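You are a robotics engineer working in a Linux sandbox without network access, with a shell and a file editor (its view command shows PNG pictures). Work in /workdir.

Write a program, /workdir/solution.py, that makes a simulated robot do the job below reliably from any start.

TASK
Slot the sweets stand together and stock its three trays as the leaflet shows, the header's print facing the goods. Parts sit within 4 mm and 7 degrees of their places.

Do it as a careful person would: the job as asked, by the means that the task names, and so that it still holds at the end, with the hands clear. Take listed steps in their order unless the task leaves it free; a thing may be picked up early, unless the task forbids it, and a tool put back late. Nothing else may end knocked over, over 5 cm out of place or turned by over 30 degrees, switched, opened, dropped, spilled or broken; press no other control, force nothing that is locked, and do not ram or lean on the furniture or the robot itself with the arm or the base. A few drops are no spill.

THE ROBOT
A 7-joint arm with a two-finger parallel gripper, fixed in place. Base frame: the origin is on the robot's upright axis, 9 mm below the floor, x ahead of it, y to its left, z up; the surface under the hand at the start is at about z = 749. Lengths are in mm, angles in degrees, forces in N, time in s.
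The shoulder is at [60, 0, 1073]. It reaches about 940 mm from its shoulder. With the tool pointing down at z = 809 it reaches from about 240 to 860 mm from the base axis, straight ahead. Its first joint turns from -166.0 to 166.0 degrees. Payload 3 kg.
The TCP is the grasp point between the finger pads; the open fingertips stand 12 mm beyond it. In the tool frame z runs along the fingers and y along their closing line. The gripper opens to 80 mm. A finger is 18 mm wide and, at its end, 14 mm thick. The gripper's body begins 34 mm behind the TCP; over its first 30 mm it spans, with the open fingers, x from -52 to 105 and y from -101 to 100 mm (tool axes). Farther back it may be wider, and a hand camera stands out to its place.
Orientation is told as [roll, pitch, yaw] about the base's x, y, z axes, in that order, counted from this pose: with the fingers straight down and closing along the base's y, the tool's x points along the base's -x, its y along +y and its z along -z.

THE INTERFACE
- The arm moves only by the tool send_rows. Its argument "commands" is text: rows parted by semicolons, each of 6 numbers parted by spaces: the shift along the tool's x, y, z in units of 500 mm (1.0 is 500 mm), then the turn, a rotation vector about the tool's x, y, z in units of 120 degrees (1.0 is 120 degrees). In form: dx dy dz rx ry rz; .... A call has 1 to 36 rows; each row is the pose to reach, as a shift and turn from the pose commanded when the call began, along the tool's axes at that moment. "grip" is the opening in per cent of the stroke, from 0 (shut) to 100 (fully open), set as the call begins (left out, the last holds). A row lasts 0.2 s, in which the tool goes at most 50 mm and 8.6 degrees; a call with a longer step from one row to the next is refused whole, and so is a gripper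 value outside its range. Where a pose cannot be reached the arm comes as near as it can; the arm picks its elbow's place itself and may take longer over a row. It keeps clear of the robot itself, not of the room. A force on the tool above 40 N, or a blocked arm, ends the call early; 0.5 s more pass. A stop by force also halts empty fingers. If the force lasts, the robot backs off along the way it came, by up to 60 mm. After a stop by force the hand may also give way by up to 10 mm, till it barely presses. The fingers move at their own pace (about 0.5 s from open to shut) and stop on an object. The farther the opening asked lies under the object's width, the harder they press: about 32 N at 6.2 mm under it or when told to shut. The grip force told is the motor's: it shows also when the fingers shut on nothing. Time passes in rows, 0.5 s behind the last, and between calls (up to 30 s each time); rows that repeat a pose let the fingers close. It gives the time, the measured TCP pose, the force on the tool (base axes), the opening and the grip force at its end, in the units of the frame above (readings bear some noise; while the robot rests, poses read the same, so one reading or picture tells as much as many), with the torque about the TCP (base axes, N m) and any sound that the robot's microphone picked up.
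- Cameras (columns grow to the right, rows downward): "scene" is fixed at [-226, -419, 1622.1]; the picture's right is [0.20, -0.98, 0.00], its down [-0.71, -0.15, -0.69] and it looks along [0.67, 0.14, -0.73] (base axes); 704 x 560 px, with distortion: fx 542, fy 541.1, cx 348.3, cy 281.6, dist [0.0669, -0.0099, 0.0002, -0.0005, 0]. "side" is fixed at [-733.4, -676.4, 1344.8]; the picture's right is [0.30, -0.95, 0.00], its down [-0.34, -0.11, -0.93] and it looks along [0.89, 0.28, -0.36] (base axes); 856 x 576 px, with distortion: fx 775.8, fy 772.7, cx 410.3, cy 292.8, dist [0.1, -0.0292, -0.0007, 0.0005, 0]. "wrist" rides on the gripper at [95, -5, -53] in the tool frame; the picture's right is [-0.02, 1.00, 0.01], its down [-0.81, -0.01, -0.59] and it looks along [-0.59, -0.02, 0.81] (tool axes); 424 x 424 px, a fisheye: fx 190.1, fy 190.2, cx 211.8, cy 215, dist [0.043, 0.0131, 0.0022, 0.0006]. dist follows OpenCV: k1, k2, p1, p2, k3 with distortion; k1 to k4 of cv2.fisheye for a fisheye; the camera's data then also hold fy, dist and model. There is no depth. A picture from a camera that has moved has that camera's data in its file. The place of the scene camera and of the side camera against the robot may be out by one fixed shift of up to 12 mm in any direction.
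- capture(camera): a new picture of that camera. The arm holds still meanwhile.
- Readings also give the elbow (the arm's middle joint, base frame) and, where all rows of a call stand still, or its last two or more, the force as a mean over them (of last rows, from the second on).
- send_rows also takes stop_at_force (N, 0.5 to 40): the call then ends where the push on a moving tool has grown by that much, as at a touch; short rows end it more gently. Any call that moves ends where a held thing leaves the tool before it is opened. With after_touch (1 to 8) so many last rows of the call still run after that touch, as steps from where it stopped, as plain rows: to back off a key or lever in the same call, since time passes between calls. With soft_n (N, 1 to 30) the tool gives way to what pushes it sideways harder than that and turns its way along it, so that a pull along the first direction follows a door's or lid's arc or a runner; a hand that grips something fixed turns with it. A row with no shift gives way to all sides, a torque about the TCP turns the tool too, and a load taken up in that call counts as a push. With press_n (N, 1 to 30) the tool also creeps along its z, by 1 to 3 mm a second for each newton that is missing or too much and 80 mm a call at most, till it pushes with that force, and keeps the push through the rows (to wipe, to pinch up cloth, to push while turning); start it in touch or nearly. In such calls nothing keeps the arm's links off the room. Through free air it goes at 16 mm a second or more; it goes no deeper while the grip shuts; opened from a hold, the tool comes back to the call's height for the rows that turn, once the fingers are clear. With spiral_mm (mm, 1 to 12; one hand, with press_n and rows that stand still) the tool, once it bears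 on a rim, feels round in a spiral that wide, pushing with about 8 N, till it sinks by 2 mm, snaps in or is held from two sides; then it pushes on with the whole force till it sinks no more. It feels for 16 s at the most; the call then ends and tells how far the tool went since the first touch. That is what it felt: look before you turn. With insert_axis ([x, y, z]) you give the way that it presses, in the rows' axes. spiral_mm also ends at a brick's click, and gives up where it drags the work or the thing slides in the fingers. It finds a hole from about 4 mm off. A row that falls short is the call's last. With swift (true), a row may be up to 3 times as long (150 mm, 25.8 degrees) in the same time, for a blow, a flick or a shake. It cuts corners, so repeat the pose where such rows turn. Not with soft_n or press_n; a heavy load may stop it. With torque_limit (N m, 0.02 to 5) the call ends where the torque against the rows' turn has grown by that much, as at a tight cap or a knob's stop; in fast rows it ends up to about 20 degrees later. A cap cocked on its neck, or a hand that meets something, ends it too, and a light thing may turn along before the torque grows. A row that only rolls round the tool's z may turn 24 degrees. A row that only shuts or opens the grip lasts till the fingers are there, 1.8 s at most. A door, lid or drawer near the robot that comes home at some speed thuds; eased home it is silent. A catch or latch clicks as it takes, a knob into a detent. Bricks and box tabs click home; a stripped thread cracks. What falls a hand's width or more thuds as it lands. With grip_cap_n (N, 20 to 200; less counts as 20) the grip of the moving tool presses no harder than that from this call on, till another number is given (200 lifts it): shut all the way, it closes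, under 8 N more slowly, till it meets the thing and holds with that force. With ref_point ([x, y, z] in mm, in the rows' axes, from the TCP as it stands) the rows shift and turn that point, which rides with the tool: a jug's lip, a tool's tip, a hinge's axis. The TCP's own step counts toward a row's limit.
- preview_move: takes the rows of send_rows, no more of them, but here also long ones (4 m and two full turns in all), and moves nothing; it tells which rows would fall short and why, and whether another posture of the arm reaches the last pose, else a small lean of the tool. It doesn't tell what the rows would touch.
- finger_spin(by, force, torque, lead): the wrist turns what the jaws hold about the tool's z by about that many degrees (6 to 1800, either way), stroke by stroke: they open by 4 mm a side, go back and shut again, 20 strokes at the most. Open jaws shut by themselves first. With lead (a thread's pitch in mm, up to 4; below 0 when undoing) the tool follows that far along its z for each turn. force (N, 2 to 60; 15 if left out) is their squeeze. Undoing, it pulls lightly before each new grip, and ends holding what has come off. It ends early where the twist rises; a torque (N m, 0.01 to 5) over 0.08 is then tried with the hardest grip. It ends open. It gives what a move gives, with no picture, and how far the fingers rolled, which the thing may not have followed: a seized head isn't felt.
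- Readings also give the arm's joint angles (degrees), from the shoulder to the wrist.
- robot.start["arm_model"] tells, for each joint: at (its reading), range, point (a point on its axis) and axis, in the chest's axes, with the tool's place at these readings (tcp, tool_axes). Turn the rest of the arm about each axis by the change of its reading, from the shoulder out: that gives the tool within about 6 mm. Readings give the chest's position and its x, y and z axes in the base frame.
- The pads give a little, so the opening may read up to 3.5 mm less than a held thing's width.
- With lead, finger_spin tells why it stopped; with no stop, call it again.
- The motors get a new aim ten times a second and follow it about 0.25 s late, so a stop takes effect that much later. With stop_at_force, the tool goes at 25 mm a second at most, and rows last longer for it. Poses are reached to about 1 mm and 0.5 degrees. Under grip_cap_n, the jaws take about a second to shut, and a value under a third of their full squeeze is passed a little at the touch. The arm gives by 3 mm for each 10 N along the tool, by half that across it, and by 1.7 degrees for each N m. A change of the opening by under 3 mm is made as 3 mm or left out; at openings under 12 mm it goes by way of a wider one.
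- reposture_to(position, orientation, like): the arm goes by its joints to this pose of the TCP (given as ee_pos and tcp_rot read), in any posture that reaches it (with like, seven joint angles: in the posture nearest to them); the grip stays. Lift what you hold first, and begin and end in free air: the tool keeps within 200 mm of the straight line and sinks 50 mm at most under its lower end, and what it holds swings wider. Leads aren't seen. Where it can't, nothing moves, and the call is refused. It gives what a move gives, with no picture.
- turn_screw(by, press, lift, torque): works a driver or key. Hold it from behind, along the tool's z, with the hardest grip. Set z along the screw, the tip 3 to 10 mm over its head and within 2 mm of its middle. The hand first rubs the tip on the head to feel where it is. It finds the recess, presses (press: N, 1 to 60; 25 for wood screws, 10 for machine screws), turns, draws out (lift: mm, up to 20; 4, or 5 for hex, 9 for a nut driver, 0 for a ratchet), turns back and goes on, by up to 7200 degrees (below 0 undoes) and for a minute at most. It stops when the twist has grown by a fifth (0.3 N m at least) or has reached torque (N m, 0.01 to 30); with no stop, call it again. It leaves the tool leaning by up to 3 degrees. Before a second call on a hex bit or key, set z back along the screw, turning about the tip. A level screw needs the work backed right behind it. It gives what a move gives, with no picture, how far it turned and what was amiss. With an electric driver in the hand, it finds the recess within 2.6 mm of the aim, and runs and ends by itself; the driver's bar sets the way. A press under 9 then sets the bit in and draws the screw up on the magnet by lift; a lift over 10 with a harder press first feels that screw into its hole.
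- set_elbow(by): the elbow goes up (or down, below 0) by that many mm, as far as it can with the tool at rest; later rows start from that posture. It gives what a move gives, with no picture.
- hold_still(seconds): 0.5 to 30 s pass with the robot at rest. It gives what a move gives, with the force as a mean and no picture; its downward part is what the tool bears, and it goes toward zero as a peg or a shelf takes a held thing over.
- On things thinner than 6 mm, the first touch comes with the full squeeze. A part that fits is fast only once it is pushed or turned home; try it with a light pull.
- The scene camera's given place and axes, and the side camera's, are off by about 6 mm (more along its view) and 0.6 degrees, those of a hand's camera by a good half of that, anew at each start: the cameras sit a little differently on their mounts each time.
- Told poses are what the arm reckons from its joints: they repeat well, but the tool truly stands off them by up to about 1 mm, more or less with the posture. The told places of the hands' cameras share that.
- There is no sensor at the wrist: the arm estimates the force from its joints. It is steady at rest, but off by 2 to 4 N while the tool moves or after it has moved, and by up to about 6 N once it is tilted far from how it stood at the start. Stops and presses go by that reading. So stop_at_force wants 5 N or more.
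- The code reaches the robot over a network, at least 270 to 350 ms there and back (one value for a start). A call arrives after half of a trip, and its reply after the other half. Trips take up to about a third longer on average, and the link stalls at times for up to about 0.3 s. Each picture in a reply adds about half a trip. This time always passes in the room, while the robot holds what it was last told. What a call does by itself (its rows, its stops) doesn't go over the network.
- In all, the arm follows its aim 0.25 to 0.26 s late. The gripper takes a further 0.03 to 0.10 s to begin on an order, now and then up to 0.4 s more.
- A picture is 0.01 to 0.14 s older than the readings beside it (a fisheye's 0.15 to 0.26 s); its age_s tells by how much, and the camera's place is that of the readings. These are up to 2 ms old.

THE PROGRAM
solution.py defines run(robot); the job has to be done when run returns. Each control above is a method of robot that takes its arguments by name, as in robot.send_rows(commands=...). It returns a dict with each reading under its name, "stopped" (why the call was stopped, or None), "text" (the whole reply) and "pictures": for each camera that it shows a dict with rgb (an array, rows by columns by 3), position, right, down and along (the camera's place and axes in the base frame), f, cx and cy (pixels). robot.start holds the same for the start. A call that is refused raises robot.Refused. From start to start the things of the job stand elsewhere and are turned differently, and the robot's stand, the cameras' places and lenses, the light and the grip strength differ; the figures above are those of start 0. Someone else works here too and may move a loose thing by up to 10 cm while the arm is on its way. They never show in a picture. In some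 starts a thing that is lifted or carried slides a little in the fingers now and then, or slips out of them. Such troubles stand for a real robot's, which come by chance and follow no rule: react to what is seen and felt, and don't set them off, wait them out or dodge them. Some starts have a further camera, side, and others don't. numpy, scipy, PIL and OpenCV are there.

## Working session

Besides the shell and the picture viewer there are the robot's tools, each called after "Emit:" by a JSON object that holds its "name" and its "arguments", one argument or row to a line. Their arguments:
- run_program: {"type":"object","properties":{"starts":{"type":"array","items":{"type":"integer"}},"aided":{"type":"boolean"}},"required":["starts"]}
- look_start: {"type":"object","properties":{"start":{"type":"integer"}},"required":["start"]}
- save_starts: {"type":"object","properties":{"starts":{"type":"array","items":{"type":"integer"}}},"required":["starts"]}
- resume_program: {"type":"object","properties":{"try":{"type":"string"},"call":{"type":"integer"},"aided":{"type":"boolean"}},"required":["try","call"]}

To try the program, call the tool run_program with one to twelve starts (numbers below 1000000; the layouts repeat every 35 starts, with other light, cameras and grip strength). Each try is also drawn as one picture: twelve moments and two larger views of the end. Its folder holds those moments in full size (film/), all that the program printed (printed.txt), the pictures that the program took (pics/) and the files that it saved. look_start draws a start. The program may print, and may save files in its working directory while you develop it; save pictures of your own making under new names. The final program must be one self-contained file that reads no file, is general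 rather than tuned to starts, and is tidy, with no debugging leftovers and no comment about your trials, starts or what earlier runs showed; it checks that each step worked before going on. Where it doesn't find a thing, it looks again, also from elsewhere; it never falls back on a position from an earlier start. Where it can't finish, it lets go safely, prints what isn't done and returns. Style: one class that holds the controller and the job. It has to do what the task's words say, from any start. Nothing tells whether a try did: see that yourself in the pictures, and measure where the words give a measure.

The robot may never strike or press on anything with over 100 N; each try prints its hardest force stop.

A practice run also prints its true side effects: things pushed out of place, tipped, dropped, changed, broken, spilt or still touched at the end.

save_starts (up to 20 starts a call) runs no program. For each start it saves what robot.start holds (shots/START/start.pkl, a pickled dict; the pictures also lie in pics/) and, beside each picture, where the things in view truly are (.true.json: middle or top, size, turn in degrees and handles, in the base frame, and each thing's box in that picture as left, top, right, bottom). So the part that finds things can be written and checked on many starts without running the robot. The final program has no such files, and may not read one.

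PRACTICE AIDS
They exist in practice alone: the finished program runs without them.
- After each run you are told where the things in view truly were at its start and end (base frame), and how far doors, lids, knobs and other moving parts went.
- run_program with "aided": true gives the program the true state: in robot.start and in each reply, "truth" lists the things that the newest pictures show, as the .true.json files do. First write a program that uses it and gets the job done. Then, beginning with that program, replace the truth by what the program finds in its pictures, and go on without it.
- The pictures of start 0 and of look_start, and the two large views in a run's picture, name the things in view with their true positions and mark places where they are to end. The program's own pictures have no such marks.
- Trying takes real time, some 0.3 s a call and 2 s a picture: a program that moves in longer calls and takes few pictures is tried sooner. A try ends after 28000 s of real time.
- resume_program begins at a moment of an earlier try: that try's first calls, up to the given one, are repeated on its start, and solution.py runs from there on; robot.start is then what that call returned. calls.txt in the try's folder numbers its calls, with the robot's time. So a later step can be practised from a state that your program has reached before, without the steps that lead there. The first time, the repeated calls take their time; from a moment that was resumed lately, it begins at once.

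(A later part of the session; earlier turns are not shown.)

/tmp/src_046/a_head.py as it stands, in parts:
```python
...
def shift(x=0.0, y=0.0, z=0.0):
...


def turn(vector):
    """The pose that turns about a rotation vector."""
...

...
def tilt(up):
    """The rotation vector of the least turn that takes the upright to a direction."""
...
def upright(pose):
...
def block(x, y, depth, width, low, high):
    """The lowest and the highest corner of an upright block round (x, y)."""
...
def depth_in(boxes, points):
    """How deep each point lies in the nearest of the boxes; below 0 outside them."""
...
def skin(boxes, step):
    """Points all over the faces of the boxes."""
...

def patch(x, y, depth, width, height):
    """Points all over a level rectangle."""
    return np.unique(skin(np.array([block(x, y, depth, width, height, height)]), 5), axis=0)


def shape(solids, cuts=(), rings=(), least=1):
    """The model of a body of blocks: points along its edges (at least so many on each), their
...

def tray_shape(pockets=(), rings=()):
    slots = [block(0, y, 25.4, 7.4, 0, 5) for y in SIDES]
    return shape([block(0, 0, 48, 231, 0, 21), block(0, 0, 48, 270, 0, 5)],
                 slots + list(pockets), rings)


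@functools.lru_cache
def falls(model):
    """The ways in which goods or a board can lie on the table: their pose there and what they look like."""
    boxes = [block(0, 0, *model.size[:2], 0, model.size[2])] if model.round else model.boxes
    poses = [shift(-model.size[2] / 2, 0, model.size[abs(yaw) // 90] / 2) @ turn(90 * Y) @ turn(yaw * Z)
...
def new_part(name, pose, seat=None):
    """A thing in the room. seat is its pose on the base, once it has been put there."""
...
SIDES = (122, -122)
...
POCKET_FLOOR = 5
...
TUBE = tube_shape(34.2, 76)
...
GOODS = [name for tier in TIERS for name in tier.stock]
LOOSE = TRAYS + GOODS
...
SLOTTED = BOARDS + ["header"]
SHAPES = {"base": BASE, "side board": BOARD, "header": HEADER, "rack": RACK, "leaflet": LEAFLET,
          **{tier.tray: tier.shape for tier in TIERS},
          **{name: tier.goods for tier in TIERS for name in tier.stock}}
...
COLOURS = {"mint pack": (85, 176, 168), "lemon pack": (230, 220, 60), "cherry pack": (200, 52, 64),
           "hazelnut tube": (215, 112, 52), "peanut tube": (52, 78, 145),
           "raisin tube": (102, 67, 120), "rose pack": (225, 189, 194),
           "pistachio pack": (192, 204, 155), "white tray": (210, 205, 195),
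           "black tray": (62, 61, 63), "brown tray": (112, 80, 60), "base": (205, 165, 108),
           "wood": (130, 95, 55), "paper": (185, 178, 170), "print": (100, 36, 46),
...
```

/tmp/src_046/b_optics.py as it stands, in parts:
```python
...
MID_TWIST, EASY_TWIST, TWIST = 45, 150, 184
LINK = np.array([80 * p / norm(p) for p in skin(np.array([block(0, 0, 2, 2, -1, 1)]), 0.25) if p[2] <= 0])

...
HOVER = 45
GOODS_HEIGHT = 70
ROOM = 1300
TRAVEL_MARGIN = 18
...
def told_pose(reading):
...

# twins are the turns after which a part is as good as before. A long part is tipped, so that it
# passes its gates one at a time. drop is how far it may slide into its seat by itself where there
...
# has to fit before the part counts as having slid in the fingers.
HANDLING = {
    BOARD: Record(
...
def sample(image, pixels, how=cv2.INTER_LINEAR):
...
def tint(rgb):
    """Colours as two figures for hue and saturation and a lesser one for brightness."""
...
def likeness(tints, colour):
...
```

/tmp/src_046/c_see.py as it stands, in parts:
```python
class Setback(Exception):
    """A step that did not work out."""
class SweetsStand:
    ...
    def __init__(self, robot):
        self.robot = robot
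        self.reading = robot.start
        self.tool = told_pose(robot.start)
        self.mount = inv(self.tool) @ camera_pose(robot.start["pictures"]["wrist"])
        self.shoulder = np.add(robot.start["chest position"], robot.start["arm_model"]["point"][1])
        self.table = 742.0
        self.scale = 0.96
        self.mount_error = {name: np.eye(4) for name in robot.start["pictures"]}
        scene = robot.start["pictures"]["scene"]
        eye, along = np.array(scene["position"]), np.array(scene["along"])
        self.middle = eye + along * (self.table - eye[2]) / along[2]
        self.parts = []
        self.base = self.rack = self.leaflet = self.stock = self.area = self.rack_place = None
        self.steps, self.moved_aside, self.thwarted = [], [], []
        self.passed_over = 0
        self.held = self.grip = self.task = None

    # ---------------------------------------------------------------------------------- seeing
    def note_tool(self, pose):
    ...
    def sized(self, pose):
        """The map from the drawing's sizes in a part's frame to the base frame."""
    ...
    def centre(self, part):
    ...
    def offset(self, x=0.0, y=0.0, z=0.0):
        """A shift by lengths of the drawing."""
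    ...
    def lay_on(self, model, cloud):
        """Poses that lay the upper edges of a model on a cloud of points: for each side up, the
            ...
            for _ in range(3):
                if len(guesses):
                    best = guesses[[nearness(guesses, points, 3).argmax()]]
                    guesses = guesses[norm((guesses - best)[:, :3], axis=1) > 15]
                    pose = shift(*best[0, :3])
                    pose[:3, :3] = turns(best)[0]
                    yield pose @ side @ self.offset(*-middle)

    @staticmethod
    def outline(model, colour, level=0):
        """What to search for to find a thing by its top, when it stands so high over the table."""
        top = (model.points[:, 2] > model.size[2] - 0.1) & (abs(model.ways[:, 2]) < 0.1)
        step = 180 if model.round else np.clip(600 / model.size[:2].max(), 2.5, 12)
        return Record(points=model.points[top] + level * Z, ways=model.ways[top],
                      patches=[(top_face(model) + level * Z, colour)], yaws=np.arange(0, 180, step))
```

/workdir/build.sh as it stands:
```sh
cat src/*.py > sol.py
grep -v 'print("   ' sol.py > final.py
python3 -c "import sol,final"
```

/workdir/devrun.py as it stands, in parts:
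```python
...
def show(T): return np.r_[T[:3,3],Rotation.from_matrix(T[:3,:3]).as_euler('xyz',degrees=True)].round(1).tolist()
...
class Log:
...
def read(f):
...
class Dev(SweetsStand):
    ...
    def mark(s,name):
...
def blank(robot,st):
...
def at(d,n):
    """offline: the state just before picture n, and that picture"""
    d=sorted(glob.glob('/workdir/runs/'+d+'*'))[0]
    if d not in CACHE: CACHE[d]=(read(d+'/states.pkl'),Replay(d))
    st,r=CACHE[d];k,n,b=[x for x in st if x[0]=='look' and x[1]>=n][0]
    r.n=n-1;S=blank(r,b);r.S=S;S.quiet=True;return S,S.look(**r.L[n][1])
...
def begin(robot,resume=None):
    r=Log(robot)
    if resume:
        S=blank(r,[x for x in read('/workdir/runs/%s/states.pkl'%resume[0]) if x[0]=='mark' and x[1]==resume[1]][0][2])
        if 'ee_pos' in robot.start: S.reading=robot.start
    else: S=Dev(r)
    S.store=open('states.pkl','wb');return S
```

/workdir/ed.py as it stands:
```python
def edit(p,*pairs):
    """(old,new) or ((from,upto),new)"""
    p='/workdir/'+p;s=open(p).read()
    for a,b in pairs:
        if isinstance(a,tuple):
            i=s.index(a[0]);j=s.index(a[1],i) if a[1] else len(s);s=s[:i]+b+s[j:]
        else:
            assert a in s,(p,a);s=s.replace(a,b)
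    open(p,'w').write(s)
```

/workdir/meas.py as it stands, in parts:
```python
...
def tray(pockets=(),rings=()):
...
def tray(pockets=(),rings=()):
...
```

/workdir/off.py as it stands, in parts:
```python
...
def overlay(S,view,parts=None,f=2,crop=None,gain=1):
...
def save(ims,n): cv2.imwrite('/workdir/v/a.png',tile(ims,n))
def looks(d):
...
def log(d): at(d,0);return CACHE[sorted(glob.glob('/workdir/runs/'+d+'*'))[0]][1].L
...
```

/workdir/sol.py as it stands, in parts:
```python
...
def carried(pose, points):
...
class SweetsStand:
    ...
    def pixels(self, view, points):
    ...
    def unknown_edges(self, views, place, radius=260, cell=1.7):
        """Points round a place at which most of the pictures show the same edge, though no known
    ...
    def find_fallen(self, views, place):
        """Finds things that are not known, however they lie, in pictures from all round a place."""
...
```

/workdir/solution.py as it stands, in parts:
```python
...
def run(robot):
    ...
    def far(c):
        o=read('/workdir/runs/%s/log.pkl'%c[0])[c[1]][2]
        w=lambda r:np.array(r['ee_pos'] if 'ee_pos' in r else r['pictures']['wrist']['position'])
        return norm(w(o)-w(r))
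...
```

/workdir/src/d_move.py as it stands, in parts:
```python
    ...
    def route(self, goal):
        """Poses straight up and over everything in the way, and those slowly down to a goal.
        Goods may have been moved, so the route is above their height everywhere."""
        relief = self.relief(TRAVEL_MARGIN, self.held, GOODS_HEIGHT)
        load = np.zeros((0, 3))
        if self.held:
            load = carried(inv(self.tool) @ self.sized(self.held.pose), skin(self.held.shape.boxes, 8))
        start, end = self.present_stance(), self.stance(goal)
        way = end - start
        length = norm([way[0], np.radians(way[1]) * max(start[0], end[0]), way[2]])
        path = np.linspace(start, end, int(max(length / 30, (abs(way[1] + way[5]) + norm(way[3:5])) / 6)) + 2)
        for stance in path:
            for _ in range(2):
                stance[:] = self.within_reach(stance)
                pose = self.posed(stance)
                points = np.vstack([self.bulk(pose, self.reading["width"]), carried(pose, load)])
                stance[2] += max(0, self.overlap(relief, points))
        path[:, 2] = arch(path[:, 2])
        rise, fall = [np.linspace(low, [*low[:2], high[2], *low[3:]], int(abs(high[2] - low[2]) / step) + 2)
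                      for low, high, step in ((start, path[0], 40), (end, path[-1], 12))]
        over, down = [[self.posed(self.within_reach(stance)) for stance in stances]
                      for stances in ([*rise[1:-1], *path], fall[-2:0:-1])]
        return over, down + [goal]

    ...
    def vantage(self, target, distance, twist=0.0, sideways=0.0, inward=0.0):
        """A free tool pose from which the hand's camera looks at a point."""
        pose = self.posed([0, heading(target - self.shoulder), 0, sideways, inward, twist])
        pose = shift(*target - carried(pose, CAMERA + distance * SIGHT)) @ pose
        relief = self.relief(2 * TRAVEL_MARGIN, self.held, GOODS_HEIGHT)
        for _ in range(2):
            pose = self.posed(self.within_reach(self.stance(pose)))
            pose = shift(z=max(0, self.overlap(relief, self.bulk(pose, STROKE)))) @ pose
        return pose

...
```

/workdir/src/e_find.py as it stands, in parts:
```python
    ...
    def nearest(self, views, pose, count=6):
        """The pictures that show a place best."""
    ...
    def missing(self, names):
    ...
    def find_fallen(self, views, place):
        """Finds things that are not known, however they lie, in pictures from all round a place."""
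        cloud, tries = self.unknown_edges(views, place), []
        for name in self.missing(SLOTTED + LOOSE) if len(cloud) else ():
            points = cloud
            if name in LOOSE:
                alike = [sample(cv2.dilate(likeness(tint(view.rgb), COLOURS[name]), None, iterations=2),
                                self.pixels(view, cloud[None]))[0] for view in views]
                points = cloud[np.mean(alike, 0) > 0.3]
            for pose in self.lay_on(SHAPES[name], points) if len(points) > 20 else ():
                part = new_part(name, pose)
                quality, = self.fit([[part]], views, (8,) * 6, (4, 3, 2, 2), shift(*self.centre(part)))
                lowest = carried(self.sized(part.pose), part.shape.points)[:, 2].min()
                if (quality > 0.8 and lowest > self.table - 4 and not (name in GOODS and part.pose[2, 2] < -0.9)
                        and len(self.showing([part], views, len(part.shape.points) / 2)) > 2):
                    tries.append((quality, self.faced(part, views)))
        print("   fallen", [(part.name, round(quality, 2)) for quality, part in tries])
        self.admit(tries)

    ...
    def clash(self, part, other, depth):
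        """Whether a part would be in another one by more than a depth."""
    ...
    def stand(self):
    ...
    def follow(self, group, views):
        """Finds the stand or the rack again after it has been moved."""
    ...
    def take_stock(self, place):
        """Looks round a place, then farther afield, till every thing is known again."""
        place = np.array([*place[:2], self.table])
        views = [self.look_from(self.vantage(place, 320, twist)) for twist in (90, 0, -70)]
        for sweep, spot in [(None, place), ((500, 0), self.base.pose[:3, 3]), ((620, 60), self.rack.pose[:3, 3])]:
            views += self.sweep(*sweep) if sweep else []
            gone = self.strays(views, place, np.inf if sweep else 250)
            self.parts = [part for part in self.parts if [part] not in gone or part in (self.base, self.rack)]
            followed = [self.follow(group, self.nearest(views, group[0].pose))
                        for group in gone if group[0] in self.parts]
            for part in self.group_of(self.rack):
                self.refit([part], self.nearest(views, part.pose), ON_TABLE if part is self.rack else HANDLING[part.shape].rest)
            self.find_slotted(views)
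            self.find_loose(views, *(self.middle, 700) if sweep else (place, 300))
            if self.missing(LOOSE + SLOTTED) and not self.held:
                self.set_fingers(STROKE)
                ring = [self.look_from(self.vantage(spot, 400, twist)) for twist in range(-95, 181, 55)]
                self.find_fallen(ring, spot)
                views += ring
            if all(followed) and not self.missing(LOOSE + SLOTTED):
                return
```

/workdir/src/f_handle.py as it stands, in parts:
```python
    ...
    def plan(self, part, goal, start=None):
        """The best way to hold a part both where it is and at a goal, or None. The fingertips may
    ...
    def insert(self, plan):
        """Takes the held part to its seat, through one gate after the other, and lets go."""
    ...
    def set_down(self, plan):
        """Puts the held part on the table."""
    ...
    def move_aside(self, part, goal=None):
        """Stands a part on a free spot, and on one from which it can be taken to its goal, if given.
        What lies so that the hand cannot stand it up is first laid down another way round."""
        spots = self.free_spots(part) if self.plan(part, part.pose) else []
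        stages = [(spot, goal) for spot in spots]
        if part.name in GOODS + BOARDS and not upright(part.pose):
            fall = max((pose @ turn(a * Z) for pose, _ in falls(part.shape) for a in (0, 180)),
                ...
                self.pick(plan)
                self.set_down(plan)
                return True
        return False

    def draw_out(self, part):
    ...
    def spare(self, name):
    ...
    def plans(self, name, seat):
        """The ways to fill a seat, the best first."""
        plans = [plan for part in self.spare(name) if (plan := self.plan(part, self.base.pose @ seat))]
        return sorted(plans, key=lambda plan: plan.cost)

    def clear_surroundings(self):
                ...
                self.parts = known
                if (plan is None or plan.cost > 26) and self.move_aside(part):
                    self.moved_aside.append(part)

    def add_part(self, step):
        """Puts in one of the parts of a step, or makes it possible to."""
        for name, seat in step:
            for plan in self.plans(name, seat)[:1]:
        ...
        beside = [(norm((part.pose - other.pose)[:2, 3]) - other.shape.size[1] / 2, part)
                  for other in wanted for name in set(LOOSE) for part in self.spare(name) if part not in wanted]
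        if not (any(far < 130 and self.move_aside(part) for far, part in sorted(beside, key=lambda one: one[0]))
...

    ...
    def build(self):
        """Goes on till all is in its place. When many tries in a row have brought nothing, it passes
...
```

```bash
cd /workdir && python3 - <<'E'
from ed import edit
edit('src/a_head.py',
(('def tray_shape(','@functools.lru_cache\ndef falls'),'''def tray_shape(pockets=(), rings=()):
    """The model of a tray. In its bulk, round pockets count as square ones."""
    solids = [block(0, 0, 48, 231, 0, 21), block(0, 0, 48, 270, 0, 5)]
    cuts = [block(0, y, 25.4, 7.4, 0, 5) for y in SIDES] + list(pockets)
    model = shape(solids, cuts, rings)
    model.boxes = shape(solids, cuts + [block(x, y, 1.7 * r, 1.7 * r, POCKET_FLOOR, z) for x, y, z, r in rings]).boxes
    return model


'''),
('GOODS_HEIGHT = 70\n','GOODS_HEIGHT, STAND_HEIGHT = 70, 225\n'))
edit('src/c_see.py',('''        self.passed_over = 0
''','''        self.passed_over = 0
        self.ceiling = GOODS_HEIGHT
'''))
edit('src/d_move.py',
('''        Goods may have been moved, so the route is above their height everywhere."""
        relief = self.relief(TRAVEL_MARGIN, self.held, GOODS_HEIGHT)''','''        It stays above the ceiling, the height of those things that may be anywhere."""
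        relief = self.relief(TRAVEL_MARGIN, self.held, self.ceiling)'''),
('self.relief(2 * TRAVEL_MARGIN, self.held, GOODS_HEIGHT)','self.relief(2 * TRAVEL_MARGIN, self.held, self.ceiling)'))
edit('src/e_find.py',
('''        place = np.array([*place[:2], self.table])
''','''        place, self.ceiling = np.array([*place[:2], self.table]), STAND_HEIGHT
'''),
('''            followed = [self.follow(group, self.nearest(views, group[0].pose))
                        for group in gone if group[0] in self.parts]
''','''            lost = [group[0] for group in gone
                    if group[0] in self.parts and not self.follow(group, self.nearest(views, group[0].pose))]
            if self.base in lost:
                continue
            self.ceiling = GOODS_HEIGHT
'''),
('''            if all(followed) and not self.missing(LOOSE + SLOTTED):
                return
''','''            if not lost and not self.missing(LOOSE + SLOTTED):
                break
        if self.base in lost:
            raise Setback("cannot find the stand")
'''))
edit('src/f_handle.py',
('''        """The ways to fill a seat, the best first."""
        plans = [plan for part in self.spare(name) if (plan := self.plan(part, self.base.pose @ seat))]
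''','''        """The ways to fill a seat, the best first. No other goods may lie over it."""
        over = new_part(name, shift(z=20) @ self.base.pose @ seat)
        covering = {part for other in GOODS for part in self.spare(other) if self.clash(part, over, 2)}
        plans = [plan for part in self.spare(name) if covering <= {part} and (plan := self.plan(part, self.base.pose @ seat))]
'''),
('''        """Puts in one of the parts of a step, or makes it possible to."""
''','''        """Puts in one of the parts of a step, or makes it possible to. Goods that have fallen onto
        the stand are taken off first."""
        if any(self.move_aside(part) for name in set(GOODS) for part in self.spare(name)
               if self.centre(part)[2] > self.table + 50 and not upright(part.pose)):
            return
'''),
('''for part in self.spare(name) if part not in wanted]''','''for part in self.spare(name)
                  if part not in wanted + self.moved_aside[-3:]]'''),
('''                if (plan is None or plan.cost > 26) and self.move_aside(part):
                    self.moved_aside.append(part)
''','''                if plan is None or plan.cost > 26:
                    self.move_aside(part)
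'''),
('''                self.set_down(plan)
                return True
''','''                self.set_down(plan)
                self.moved_aside.append(part)
                return True
'''))
edit('src/b_optics.py',
(('# twins are the turns','HANDLING = {'),'''# twins: the turns after which a part is as good as before.
# tip: how a long part is tipped, so that it passes its gates one at a time.
# drop: how far it may slide into its seat by itself where there is no room for the fingers.
# play, rest: how loosely it sits in its seat, and where it is picked up.
# askew: how it slants when one side has caught on the rim.
# doubt: how much better a picture has to fit before it counts as having slid in the fingers.
'''))
E
sh build.sh; cat stub_slip.py stub_drop2.py | head -60; grep -n "LET GO" -B4 runs/041_start{2,5,27}/out.txt | grep -E "==|LET" | cut -c1-100
```

```text
import sys; sys.path.insert(0,'/workdir')
from devrun import *
def run(robot):
    d,mark,name,c=('019_start13',350,'rose',(826,108)) if robot.start['t']>800 else ('019_start14',257,'mint',(715,-160))
    S=begin(robot,(d,mark))
    sys.stdout=open('out.txt','w',buffering=1)
    S.tool=told_pose(robot.start);S.quiet=False
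    S.parts.remove(min((p for p in S.parts if name in p.name and p.seat is None),key=lambda p:norm(p.pose[:2,3]-(c or 0))))
    try:
        S.recover();S.run();S.mark('END')
    except Exception: print('FAILED',traceback.format_exc()[-900:])
"""lets several parts go on their way and takes a ring of pictures after each"""
import sys; sys.path.insert(0,'/workdir')
from devrun import *
def run(robot):
    S=begin(robot)
    sys.stdout=open('out.txt','w',buffering=1)
    rng=np.random.default_rng(int(abs(robot.start['ee_pos'][1])*10)+1);st=dict(drop=False);D=[]
    ins=Dev.insert
    def insert(s,plan):
        if not st['drop']: return ins(s,plan)
        over,_=s.route(shift(z=60)@s.base.pose@plan.seat@plan.twin@plan.hold)
        k=int(len(over)*rng.uniform(.2,.95));s.slide(*over[:k],step=45);print('LET GO',plan.part.name,k,len(over),show(plan.part.pose))
        s.held=None;s.set_fingers(plan.width+14);s.parts.remove(plan.part);place=np.r_[plan.part.pose[:2,3],s.table]
        s.slide(shift(z=100)@s.tool);s.set_fingers(80)
        V=[s.look_from(s.vantage(place,400,t)).n for t in (180,125,70,15,-40,-95)];D.append((plan.part.name,place,V))
        pickle.dump(D,open('drops.pkl','wb'))
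    Dev.insert=insert
    try:
        S.survey();S.clear_surroundings=lambda:None;del S.clear_surroundings;Dev.clear_surroundings=lambda s:None
        mode=int(open('/workdir/mode').read())
        if mode==0:
            st['drop']=True;S.advance();S.add_part(S.steps[1]);S.add_part(S.steps[3])
        else:
            while len(S.stand())<6: S.advance()
            st['drop']=True
            for k in (4,5,6,7): S.add_part(S.steps[k])
    except Exception: print('FAILED',traceback.format_exc()[-900:])
    S.mark('END')
runs/041_start2/out.txt-27-== black tray @127 t=317 cpu=70
runs/041_start2/out.txt:30:LET GO black tray 17 18 [-15.0, 23.8, 116.8]
runs/041_start2/out.txt-93-== cherry pack @325 t=765 cpu=122
runs/041_start2/out.txt:96:LET GO cherry pack 4 17 [-72.1, -290.6, 87.8]
runs/041_start2/out.txt-111-== hazelnut tube @380 t=885 cpu=127
runs/041_start2/out.txt:114:LET GO hazelnut tube 18 25 [52.2, -84.4, 236.3]
runs/041_start2/out.txt-284-== peanut tube @1008 t=2463 cpu=490
runs/041_start2/out.txt:287:LET GO peanut tube 25 27 [-15.9, -63.3, 129.8]
runs/041_start5/out.txt-55-== brown tray @216 t=532 cpu=107
runs/041_start5/out.txt:58:LET GO brown tray 13 14 [37.4, -23.8, 195.9]
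runs/041_start5/out.txt-95-== mint pack @346 t=832 cpu=153
runs/041_start5/out.txt:98:LET GO mint pack 13 16 [-3.7, -12.4, 168.2]
runs/041_start5/out.txt-182-== raisin tube @1084 t=2612 cpu=600
runs/041_start5/out.txt:185:LET GO raisin tube 18 19 [-19.1, 17.5, 154.9]
runs/041_start27/out.txt-44-== brown tray @187 t=448 cpu=86
runs/041_start27/out.txt:47:LET GO brown tray 24 31 [60.9, 82.7, 189.1]
runs/041_start27/out.txt-104-== lemon pack @364 t=860 cpu=136
runs/041_start27/out.txt:107:LET GO lemon pack 18 22 [-54.2, -93.0, 101.6]
runs/041_start27/out.txt-158-== peanut tube @532 t=1228 cpu=180
runs/041_start27/out.txt:161:LET GO peanut tube 5 26 [53.7, -162.6, 119.7]
runs/041_start27/out.txt-189-== rose pack @627 t=1451 cpu=198
runs/041_start27/out.txt:192:LET GO rose pack 29 33 [12.9, 11.0, 154.3]Traceback (most recent call last):
  File "<stdin>", line 2, in <module>
  File "/workdir/ed.py", line 8, in edit
    assert a in s,(p,a);s=s.replace(a,b)
           ^^^^^^
AssertionError: ('/workdir/src/a_head.py', 'GOODS_HEIGHT = 70\n')
```

```bash
cd /workdir && grep -c "GONE.*'base'" runs/0[2-4]*/out.txt | grep -v ":0"; python3 - <<'E'
from ed import edit
edit('src/a_head.py',
(('def tray_shape(','@functools.lru_cache\ndef falls'),'''def tray_shape(pockets=(), rings=()):
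    """The model of a tray. In its bulk, round pockets count as square ones."""
    solids = [block(0, 0, 48, 231, 0, 21), block(0, 0, 48, 270, 0, 5)]
    cuts = [block(0, y, 25.4, 7.4, 0, 5) for y in SIDES] + list(pockets)
    model = shape(solids, cuts, rings)
    model.boxes = shape(solids, cuts + [block(x, y, 1.7 * r, 1.7 * r, POCKET_FLOOR, z) for x, y, z, r in rings]).boxes
    return model


'''))
edit('src/b_optics.py',('GOODS_HEIGHT = 70\n','GOODS_HEIGHT, STAND_HEIGHT = 70, 225\n'))
edit('src/c_see.py',('''        self.passed_over = 0
''','''        self.passed_over = 0
        self.ceiling = GOODS_HEIGHT
'''))
edit('src/d_move.py',
('''        Goods may have been moved, so the route is above their height everywhere."""
        relief = self.relief(TRAVEL_MARGIN, self.held, GOODS_HEIGHT)''','''        It stays above the ceiling, the height of those things that may be anywhere."""
        relief = self.relief(TRAVEL_MARGIN, self.held, self.ceiling)'''),
('self.relief(2 * TRAVEL_MARGIN, self.held, GOODS_HEIGHT)','self.relief(2 * TRAVEL_MARGIN, self.held, self.ceiling)'))
edit('src/e_find.py',
('''        place = np.array([*place[:2], self.table])
''','''        place, self.ceiling = np.array([*place[:2], self.table]), STAND_HEIGHT
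'''),
('''            followed = [self.follow(group, self.nearest(views, group[0].pose))
                        for group in gone if group[0] in self.parts]
''','''            lost = [group[0] for group in gone
                    if group[0] in self.parts and not self.follow(group, self.nearest(views, group[0].pose))]
            if self.base in lost:
                continue
            self.ceiling = GOODS_HEIGHT
'''),
('''            if all(followed) and not self.missing(LOOSE + SLOTTED):
                return
''','''            if not lost and not self.missing(LOOSE + SLOTTED):
                return
        if self.base in lost:
            raise Setback("cannot find the stand")
'''))
edit('src/f_handle.py',
('''        """The ways to fill a seat, the best first."""
        plans = [plan for part in self.spare(name) if (plan := self.plan(part, self.base.pose @ seat))]
''','''        """The ways to fill a seat, the best first. No other goods may lie over it."""
        over = new_part(name, shift(z=20) @ self.base.pose @ seat)
        covering = {part for other in set(GOODS) for part in self.spare(other) if self.clash(part, over, 2)}
        plans = [plan for part in self.spare(name) if covering <= {part} and (plan := self.plan(part, self.base.pose @ seat))]
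'''),
('''        """Puts in one of the parts of a step, or makes it possible to."""
''','''        """Puts in one of the parts of a step, or makes it possible to. Goods that have fallen onto
        the stand are taken off first."""
        if any(self.move_aside(part) for name in set(GOODS) for part in self.spare(name)
               if self.centre(part)[2] > self.table + 50 and not upright(part.pose)):
            return
'''),
('''for part in self.spare(name) if part not in wanted]''','''for part in self.spare(name)
                  if part not in wanted + self.moved_aside[-3:]]'''),
('''                if (plan is None or plan.cost > 26) and self.move_aside(part):
                    self.moved_aside.append(part)
''','''                if plan is None or plan.cost > 26:
                    self.move_aside(part)
'''),
('''                self.set_down(plan)
                return True
''','''                self.set_down(plan)
                self.moved_aside.append(part)
                return True
'''))
edit('src/b_optics.py',
(('# twins are the turns','HANDLING = {'),'''# twins: the turns after which a part is as good as before.
# tip: how a long part is tipped, so that it passes its gates one at a time.
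# drop: how far it may slide into its seat by itself where there is no room for the fingers.
# play, rest: how loosely it sits in its seat, and where it is picked up.
# askew: how it slants when one side has caught on the rim.
# doubt: how much better a picture has to fit before it counts as having slid in the fingers.
'''))
E
sh build.sh
cat > stub_rec.py <<'E'
"""resumes right after a part has fallen: state from the next picture"""
import sys; sys.path.insert(0,'/workdir')
from devrun import *
MORE=2
CASES=eval(open('/workdir/rec_cases.txt').read())
def run(robot):
    r=robot.start
    def far(c):
        L=read('/workdir/runs/%s/log.pkl'%c[0])[:c[1]+1]
        return norm(np.subtract([x[2] for x in L if 'ee_pos' in x[2]][-1]['ee_pos'],r['ee_pos']))
    d,n=min(CASES,key=far);assert far((d,n))<3
    S=blank(Log(robot),[x for x in read('/workdir/runs/%s/states.pkl'%d) if x[0]=='look' and x[1]>n][0][2])
    S.reading=r;S.note_tool(told_pose(r));S.store=open('states.pkl','wb')
    sys.stdout=open('out.txt','w',buffering=1);S.quiet=False
    n=len(S.stand())+MORE;adv=Dev.advance;first=[1]
    def advance(s):
        if first: first.pop();raise Setback('resumed')
        if len(s.stand())>=n and not s.missing(LOOSE) and all(p.seat is not None or upright(p.pose) and p.pose[2,3]<s.table+9 for p in s.parts if p.name in LOOSE+SLOTTED): raise End
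        adv(s)
    Dev.advance=advance
    try: S.build()
    except End: pass
    except Exception: print('FAILED',traceback.format_exc()[-900:])
    S.mark('END')
E
python3 - <<'E'
from off import *
C=[]
for d,m in [('041_start2',380),('041_start5',346),('041_start27',627)]:
    L=log(d);g=[n for n in range(m,m+25) if 'grip' in L[n][1]];print(d,[(n,round(L[n][1]['grip'])) for n in g]);C.append((d,g[2]))
open('rec_cases.txt','w').write(repr(C));print(C)
E
cp stub_rec.py solution.py
cat > sm.sh <<'E'
for d in "$@"; do for f in runs/$d*/out.txt; do echo "# $f"; grep -E "^==|Setback|GONE|FOUND .*\[.+\]|ASIDE|LET GO|fallen|out \[|Not done|stocked|passed its limit|FAILED|Error|leant|ends|draw" $f | sed 's/np.float64//g' | awk '/^== [^E]/{l=$0;next}{if(l)print l;l="";print}' | cut -c1-130 | head -${N:-40}; done; done
E
```

```text
runs/029_start175/out.txt:7
runs/030_start213/out.txt:12
runs/032_start213/out.txt:2
runs/041_start11/out.txt:25
runs/048_start31/out.txt:21
runs/049_start185/out.txt:8
041_start2 [(381, 62), (386, 0), (389, 57), (400, 100)]
041_start5 [(347, 48), (352, 0), (355, 43), (366, 100)]
041_start27 [(628, 80), (634, 0), (637, 75), (648, 100)]
[('041_start2', 389), ('041_start5', 355), ('041_start27', 637)]
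```

Emit:
{"name": "resume_program", "arguments": {
  "try": "041_start2",
  "call": 389
}}

```text
start 2: the program ran to its end; ended at 4193 s after 1352 calls; force stops 0; side effects: none; picture: runs/052_start2/film.png
truly, at the start (base frame, mm): side board middle [615.0, 308.0, 825.0], turned -14.0 degrees; side board middle [647.0, 300.0, 825.0], turned -14.0 degrees; white stand tray middle [451.0, 300.0, 746.0], turned -111.0 degrees; mint gum pack middle [458.0, -384.0, 764.0], turned 22.0 degrees; mint gum pack middle [538.0, -435.0, 764.0], turned -41.0 degrees; lemon drop pack middle [356.0, 120.0, 764.0], turned 132.0 degrees; cherry drop pack middle [476.0, -285.0, 764.0], turned -66.0 degrees; cherry drop pack middle [261.0, -304.0, 764.0], turned -15.0 degrees; black stand tray middle [373.0, 376.0, 746.0], turned -108.0 degrees; hazelnut tube middle [205.0, -454.0, 772.0], turned 29.0 degrees; peanut tube middle [341.0, -216.0, 772.0], turned 153.0 degrees; raisin tube middle [296.0, -77.0, 772.0], turned 155.0 degrees; peanut tube middle [277.0, -210.0, 772.0], turned 41.0 degrees; hazelnut tube middle [532.0, -282.0, 772.0], turned 158.0 degrees; brown stand tray middle [542.0, 263.0, 746.0], turned -97.0 degrees; rose delight pack middle [404.0, -537.0, 771.0], turned -137.0 degrees
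truly, at the end (base frame, mm): side board middle [503.0, 77.0, 824.0], turned -111.0 degrees; side board middle [422.0, -137.0, 824.0], turned -111.0 degrees; white stand tray middle [404.0, -8.0, 774.0], turned -111.0 degrees; mint gum pack middle [434.0, 71.0, 797.0], turned 69.0 degrees; mint gum pack middle [419.0, 31.0, 797.0], turned 69.0 degrees; lemon drop pack middle [402.0, -6.0, 798.0], turned -111.0 degrees; cherry drop pack middle [372.0, -85.0, 798.0], turned 69.0 degrees; cherry drop pack middle [387.0, -46.0, 798.0], turned 69.0 degrees; black stand tray middle [450.0, -25.0, 802.0], turned -111.0 degrees; hazelnut tube middle [404.0, -64.0, 826.0], turned -21.0 degrees; peanut tube middle [465.0, 14.0, 833.0], turned -168.0 degrees; raisin tube middle [451.0, -25.0, 833.0], turned -45.0 degrees; peanut tube middle [438.0, -66.0, 833.0], turned -147.0 degrees; hazelnut tube middle [480.0, 54.0, 833.0], turned -32.0 degrees; brown stand tray middle [496.0, -42.0, 830.0], turned -111.0 degrees; rose delight pack middle [524.0, 32.0, 860.0], turned -111.0 degrees
```

Emit:
{"name": "resume_program", "arguments": {
  "try": "041_start5",
  "call": 355
}}

```text
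start 5: the program ran to its end; ended at 1168 s after 128 calls; force stops 0; side effects: the hand isn't clear of st mint0; picture: runs/053_start5/film.png
truly, at the start (base frame, mm): side board middle [651.0, 311.0, 828.0], turned -18.0 degrees; side board middle [683.0, 301.0, 828.0], turned -18.0 degrees; white stand tray middle [601.0, 341.0, 747.0], turned 72.0 degrees; mint gum pack middle [339.0, 142.0, 765.0], turned -129.0 degrees; mint gum pack middle [325.0, -333.0, 765.0], turned 64.0 degrees; lemon drop pack middle [385.0, -353.0, 765.0], turned -102.0 degrees; cherry drop pack middle [316.0, 59.0, 765.0], turned 17.0 degrees; cherry drop pack middle [246.0, -307.0, 765.0], turned 39.0 degrees; black stand tray middle [393.0, 344.0, 747.0], turned 70.0 degrees; hazelnut tube middle [301.0, -268.0, 773.0], turned 106.0 degrees; peanut tube middle [598.0, -250.0, 773.0], turned -41.0 degrees; raisin tube middle [529.0, -275.0, 773.0], turned -55.0 degrees; peanut tube middle [565.0, -309.0, 773.0], turned -115.0 degrees; hazelnut tube middle [299.0, 4.0, 773.0], turned 113.0 degrees; brown stand tray middle [484.0, 350.0, 747.0], turned 71.0 degrees; rose delight pack middle [243.0, -431.0, 773.0], turned -56.0 degrees
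truly, at the end (base frame, mm): side board middle [556.0, 154.0, 827.0], turned 88.0 degrees; side board middle [548.0, -81.0, 827.0], turned 88.0 degrees; white stand tray middle [616.0, 35.0, 776.0], turned 88.0 degrees; mint gum pack middle [408.0, -360.0, 765.0], turned -89.0 degrees; mint gum pack middle [614.0, -52.0, 799.0], turned 88.0 degrees; lemon drop pack middle [617.0, 35.0, 799.0], turned -92.0 degrees; cherry drop pack middle [618.0, 122.0, 799.0], turned 88.0 degrees; cherry drop pack middle [618.0, 79.0, 799.0], turned -92.0 degrees; black stand tray middle [566.0, 36.0, 804.0], turned 88.0 degrees; hazelnut tube middle [301.0, -268.0, 773.0], turned 106.0 degrees; peanut tube middle [598.0, -250.0, 773.0], turned -41.0 degrees; raisin tube middle [529.0, -275.0, 773.0], turned -55.0 degrees; peanut tube middle [565.0, -309.0, 773.0], turned -115.0 degrees; hazelnut tube middle [299.0, 4.0, 773.0], turned 113.0 degrees; brown stand tray middle [516.0, 38.0, 833.0], turned 88.0 degrees; rose delight pack middle [243.0, -431.0, 773.0], turned -56.0 degrees
```

Emit:
{"name": "resume_program", "arguments": {
  "try": "041_start27",
  "call": 637
}}

```text
start 27: the program crashed; ended at 1475 s after 0 calls; force stops 1, the hardest at 43 N; side effects: st lemon2 was dropped, not set down; picture: runs/054_start27/film.png
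truly, at the start (base frame, mm): side board middle [260.0, 762.0, 835.0], turned 64.0 degrees; side board middle [274.0, 791.0, 835.0], turned 64.0 degrees; white stand tray middle [166.0, 462.0, 757.0], turned 144.0 degrees; mint gum pack middle [651.0, 270.0, 775.0], turned -65.0 degrees; mint gum pack middle [660.0, 421.0, 775.0], turned -158.0 degrees; lemon drop pack middle [795.0, 207.0, 775.0], turned 176.0 degrees; cherry drop pack middle [614.0, 374.0, 775.0], turned -109.0 degrees; cherry drop pack middle [333.0, 336.0, 775.0], turned -175.0 degrees; black stand tray middle [65.0, 655.0, 757.0], turned 153.0 degrees; hazelnut tube middle [814.0, 352.0, 782.0], turned -133.0 degrees; peanut tube middle [576.0, 550.0, 782.0], turned -45.0 degrees; raisin tube middle [500.0, 343.0, 782.0], turned -57.0 degrees; peanut tube middle [424.0, 257.0, 782.0], turned 110.0 degrees; hazelnut tube middle [523.0, 210.0, 782.0], turned 21.0 degrees; brown stand tray middle [79.0, 768.0, 757.0], turned -30.0 degrees; rose delight pack middle [583.0, 270.0, 782.0], turned 115.0 degrees
truly, at the end (base frame, mm): side board middle [498.0, 511.0, 834.0], turned -19.0 degrees; side board middle [285.0, 584.0, 834.0], turned -19.0 degrees; white stand tray middle [372.0, 490.0, 784.0], turned -19.0 degrees; mint gum pack middle [293.0, 516.0, 807.0], turned -19.0 degrees; mint gum pack middle [333.0, 502.0, 807.0], turned 161.0 degrees; lemon drop pack middle [792.0, 194.0, 775.0], turned 126.0 degrees; cherry drop pack middle [613.0, 375.0, 775.0], turned -109.0 degrees; cherry drop pack middle [333.0, 336.0, 775.0], turned -175.0 degrees; black stand tray middle [388.0, 535.0, 812.0], turned -19.0 degrees; hazelnut tube middle [802.0, 375.0, 763.0], turned 68.0 degrees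; peanut tube middle [576.0, 550.0, 782.0], turned -45.0 degrees; raisin tube middle [500.0, 343.0, 782.0], turned -57.0 degrees; peanut tube middle [371.0, 533.0, 837.0], turned 37.0 degrees; hazelnut tube middle [309.0, 562.0, 842.0], turned 72.0 degrees; brown stand tray middle [403.0, 581.0, 840.0], turned -19.0 degrees; rose delight pack middle [583.0, 270.0, 782.0], turned 115.0 degrees
Traceback (most recent call last):
  File "solution.py", line 11, in run
    d,n=min(CASES,key=far);assert far((d,n))<3
                                  ^^^^^^^^^^^^
AssertionError
```

```bash
cd /workdir && N=25 sh sm.sh 052 053 054
```

```text
# runs/052_start2/out.txt
Setback: resumed
   fallen []
   fallen []
   fallen []
== hazelnut tube @184 t=1356 cpu=96
Setback: cannot get hold of the hazelnut tube
   fallen [('hazelnut tube', (0.82))]
   fallen [('hazelnut tube', (0.82))]
   fallen []
== hazelnut tube @292 t=1622 cpu=176
Setback: cannot get hold of the hazelnut tube
   fallen []
   fallen [('hazelnut tube', (0.89))]
   fallen []
== hazelnut tube @399 t=1876 cpu=246
Setback: cannot get hold of the hazelnut tube
   fallen []
   fallen [('hazelnut tube', (0.89))]
   fallen []
== hazelnut tube @506 t=2132 cpu=316
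Setback: cannot get hold of the hazelnut tube
   fallen []
   fallen []
   fallen []
== hazelnut tube @612 t=2388 cpu=389
# runs/053_start5/out.txt
Setback: resumed
   fallen [('mint pack', (0.91)), ('mint pack', (0.92))]
== mint pack @41 t=949 cpu=19
ASIDE mint pack True
== mint pack @113 t=1130 cpu=29
ASIDE mint pack True
== END @128 t=1168 cpu=30
# runs/054*/out.txtgrep: runs/054*/out.txt: No such file or directory
```

```bash
cd /workdir && cat > t33.py <<'E'
from off import *
d=sys.argv[1];k=int(sys.argv[2]) if len(sys.argv)>2 else 3
L=looks(d);print(L[:k+8])
V=[at(d,n)[1] for n in L[k:k+6]];S,_=at(d,L[k+5])
place=np.mean([carried(v.tool,CAMERA+400*SIGHT) for v in V],0);place[2]=S.table
cl=S.unknown_edges(V,place);print(len(cl),S.missing(LOOSE+SLOTTED))
ims=[]
for v in V:
    c=S.pixels(v,np.median(cl,0)[None])[0].astype(int).clip(80,344)
    im=overlay(S,v,[],f=3)
    for x,y in np.round((S.pixels(v,cl)+.5)*3-.5).astype(int).clip(0,1271): im[y,x]=(255,0,255)
    ims.append(im[(c[1]-80)*3:(c[1]+80)*3,(c[0]-80)*3:(c[0]+80)*3])
save(ims,3)
def admit(tries):
    for q,p in tries: print(round(q,2),show(inv(S.base.pose)@p.pose),[(o.name,[k for k in (4,6,8) if S.clash(p,o,k) or S.clash(o,p,k)]) for o in S.parts if S.clash(p,o,4) or S.clash(o,p,4)])
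S.admit=admit;S.find_fallen(V,place)
E
python3 t33.py 052_start2
```

```text
[4, 7, 10, 14, 17, 20, 23, 26, 29, 33, 36]
1427 Counter({'hazelnut tube': 1})
   fallen []
```

View /workdir/v/a.png

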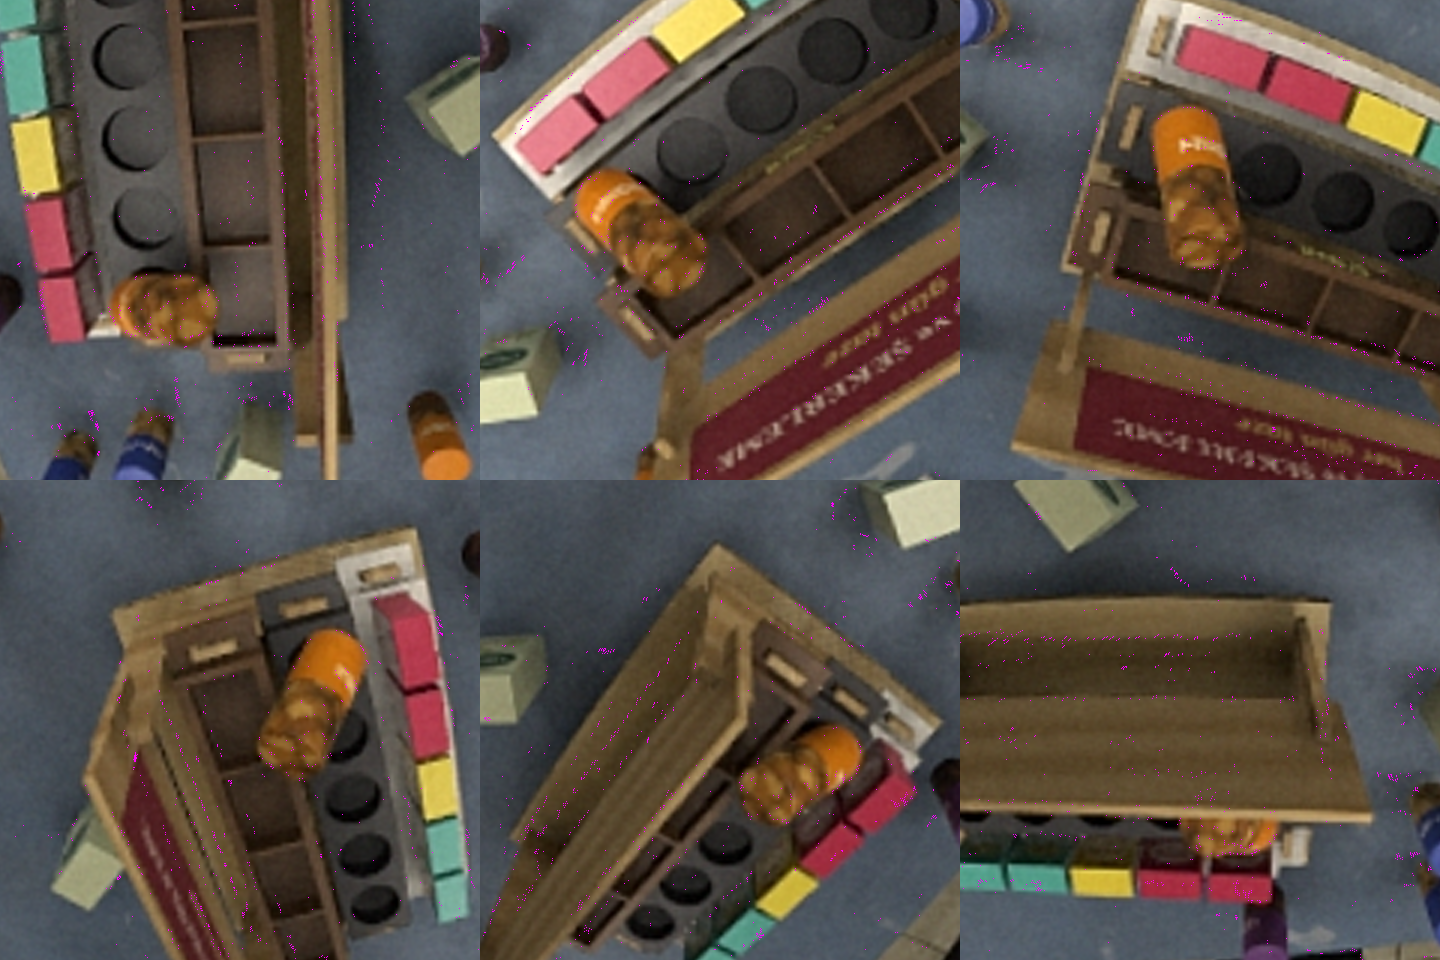

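```bash
cd /workdir && python3 - <<'E'
from ed import edit
edit('src/c_see.py',
('''    @staticmethod
    def outline(''','''    def lay_on_colour(self, name, views, place, radius=260, cell=5):
        """Poses of a tube, pointing all ways, with its plain upper end at that free point round a
        place at which the pictures show most of its colour."""
        line = np.arange(-radius, radius, cell)
        grid = place + np.stack(np.meshgrid(line, line, np.arange(15, 200, cell)), -1).reshape(len(line), -1, 3)
        alike = sum(sample(cv2.GaussianBlur(likeness(tint(view.rgb), COLOURS[name]), (0, 0), 4), self.pixels(view, grid))
                    for view in views)
        for part in self.parts:
            if part.name in GOODS:
                alike[depth_in(part.shape.boxes, carried(inv(self.sized(part.pose)), grid.reshape(-1, 3))).reshape(alike.shape) > -14] = 0
        spot = shift(*grid.reshape(-1, 3)[alike.argmax()])
        return [spot @ turn(tilt(up)) @ self.offset(z=-0.75 * TUBE.size[2]) for up in directions(0.7)]

    @staticmethod
    def outline('''))
edit('src/a_head.py',('''def patch(''','''def directions(step):
    """Unit vectors that point all ways."""
    points = skin(np.array([block(0, 0, 2, 2, -1, 1)]), step)
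    return points / norm(points, axis=1)[:, None]


def patch('''))
edit('src/b_optics.py',('LINK = np.array([80 * p / norm(p) for p in skin(np.array([block(0, 0, 2, 2, -1, 1)]), 0.25) if p[2] <= 0])','LINK = np.array([80 * way for way in directions(0.25) if way[2] <= 0])'))
edit('src/e_find.py',('''            for pose in self.lay_on(SHAPES[name], points) if len(points) > 20 else ():
''','''            poses = list(self.lay_on(SHAPES[name], points)) if len(points) > 20 else []
            for pose in poses + (self.lay_on_colour(name, views, place) if SHAPES[name].round else []):
'''))
E
sh build.sh; time python3 t33.py 052_start2; python3 - <<'E'
from off import *
L=looks('052_start2');print([i for i,n in enumerate(L) if n>184][0])
E
```

```text
[4, 7, 10, 14, 17, 20, 23, 26, 29, 33, 36]
1427 Counter({'hazelnut tube': 1})
   fallen []
49
real	0m24.560s
user	0m23.731s
sys	0m1.756s
```

```bash
cd /workdir && cat >> t33.py <<'E'
if len(sys.argv)>3:
    name=list(S.missing(LOOSE))[0];t=time.time();P=S.lay_on_colour(name,V,place);print('t',time.time()-t,carried(inv(S.base.pose)@S.sized(P[0]),[0,0,57]).round())
    R=[]
    for pose in P:
        p=new_part(name,pose);q,=S.fit([[p]],V,(8,)*6,(4,3,2,2),shift(*S.centre(p)));R.append((q,p))
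    R.sort(key=lambda r:-r[0]);print('t',time.time()-t)
    for q,p in R[:4]: print(round(q,2),carried(inv(S.base.pose),S.centre(p)).round(),(inv(S.base.pose)@p.pose)[:3,2].round(2))
    p=R[0][1];S.parts.append(p);ims=[]
    for v in V:
        c=S.pixels(v,S.centre(p)[None])[0].astype(int).clip(40,384);ims.append(overlay(S,v,[p],f=4,crop=(c[0]-40,c[1]-40,c[0]+40,c[1]+40)))
    save(ims,6)
E
python3 t33.py 052_start2 3 1
```

```text
[4, 7, 10, 14, 17, 20, 23, 26, 29, 33, 36]
1427 Counter({'hazelnut tube': 1})
   fallen []
t 1.3240530490875244 [ 146. -204.   85.]
t 7.14713978767395
0.38 [ 148. -187.   77.] [ 0.21 -0.83 -0.52]
0.35 [ 141. -195.   87.] [ 0.43 -0.52 -0.74]
0.34 [ 149. -191.   88.] [ 0.17 -0.62 -0.76]
0.34 [ 151. -209.   60.] [-0.27  0.13  0.95]
```

View /workdir/v/a.png

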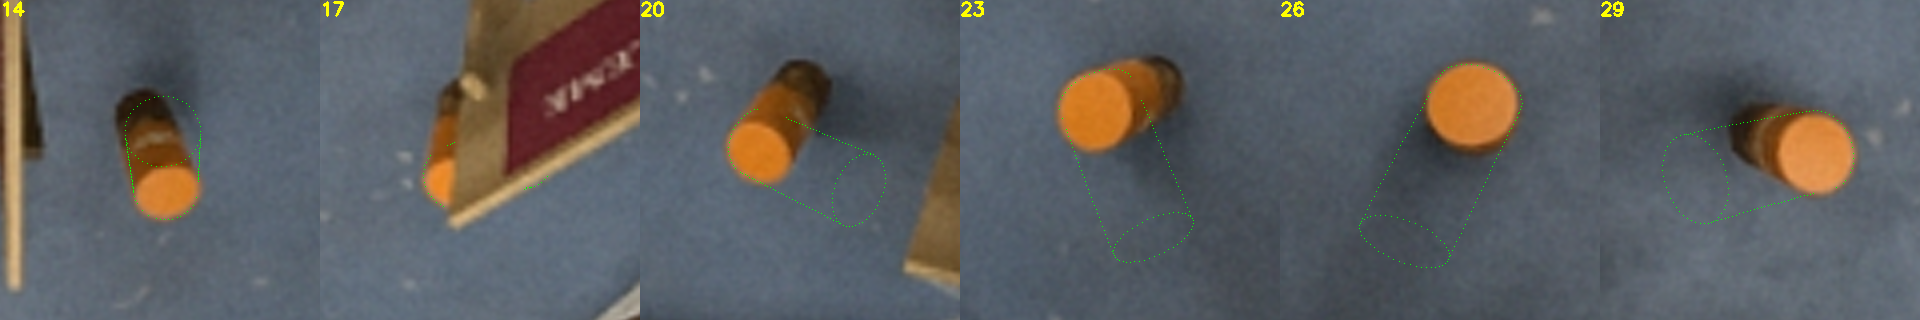

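```bash
cd /workdir && python3 - <<'E'
from ed import edit
edit('src/c_see.py',
(('    def lay_on_colour(','    @staticmethod\n    def outline('),'''    def lay_on_colour(self, name, views, place, radius=260, cell=5):
        """Poses of a tube, pointing all ways, with its plain upper end at that point round a place
        at which the pictures show most of its colour, apart from the goods that are known."""
        line = np.arange(-radius, radius, cell)
        grid = place + np.stack(np.meshgrid(line, line, np.arange(15, 200, cell)), -1).reshape(len(line), -1, 3)
        total = 0
        for view in views:
            alike = likeness(tint(view.rgb), COLOURS[name])
            for part in self.parts:
                if part.name in GOODS:
                    pixels = self.pixels(view, carried(self.sized(part.pose), part.shape.points))
                    cv2.fillConvexPoly(alike, cv2.convexHull(pixels.astype(np.int32)), 0)
            total += sample(cv2.GaussianBlur(alike, (0, 0), 4), self.pixels(view, grid))
        spot = shift(*grid.reshape(-1, 3)[total.argmax()])
        return [spot @ turn(tilt(up)) @ self.offset(z=-0.75 * TUBE.size[2]) for up in directions(0.7)]

'''))
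E
sh build.sh; python3 t33.py 052_start2 3 1; cp v/a.png v/b.png;  python3 t33.py 052_start2 64 1; python3 -c "
import cv2,numpy as np;cv2.imwrite('v/a.png',np.vstack([cv2.imread('v/b.png'),cv2.imread('v/a.png')]))"
```

```text
[4, 7, 10, 14, 17, 20, 23, 26, 29, 33, 36]
1427 Counter({'hazelnut tube': 1})
   fallen []
t 0.15714740753173828 [-16. -90.  85.]
t 4.961645126342773
0.64 [ -7. -81. 102.] [-0.57 -0.41 -0.72]
0.61 [  3. -88.  78.] [-0.94  0.05  0.33]
0.61 [ -8. -91.  60.] [-0.36  0.13  0.93]
0.6 [ -1. -96.  77.] [-0.87  0.42  0.28]
[4, 7, 10, 14, 17, 20, 23, 26, 29, 33, 36, 39, 42, 45, 48, 52, 55, 58, 61, 65, 68, 72, 75, 78, 81, 84, 87, 92, 95, 98, 101, 104, 107, 111, 118, 121, 126, 130, 136, 139, 144, 148, 155, 158, 163, 168, 176, 179, 184, 188, 191, 194, 199, 202, 205, 208, 212, 215, 219, 222, 225, 228, 231, 234, 238, 241, 244, 247, 250, 253, 257, 260]
1287 Counter({'hazelnut tube': 1})
   fallen [('hazelnut tube', np.float64(0.81))]
0.81 [-40.6, -17.7, 89.1, 91.1, -21.6, -3.4] [('cherry pack', [4]), ('cherry pack', [4])]
t 0.12300705909729004 [-39. -79.  89.]
t 4.691907644271851
0.59 [-44. -61.  83.] [ 0.01 -0.94  0.33]
0.54 [-43. -62.  91.] [-0.03 -0.94 -0.35]
0.53 [-30. -82.  69.] [-0.46  0.2   0.86]
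0.53 [-25. -79.  76.] [-0.72  0.06  0.69]
```

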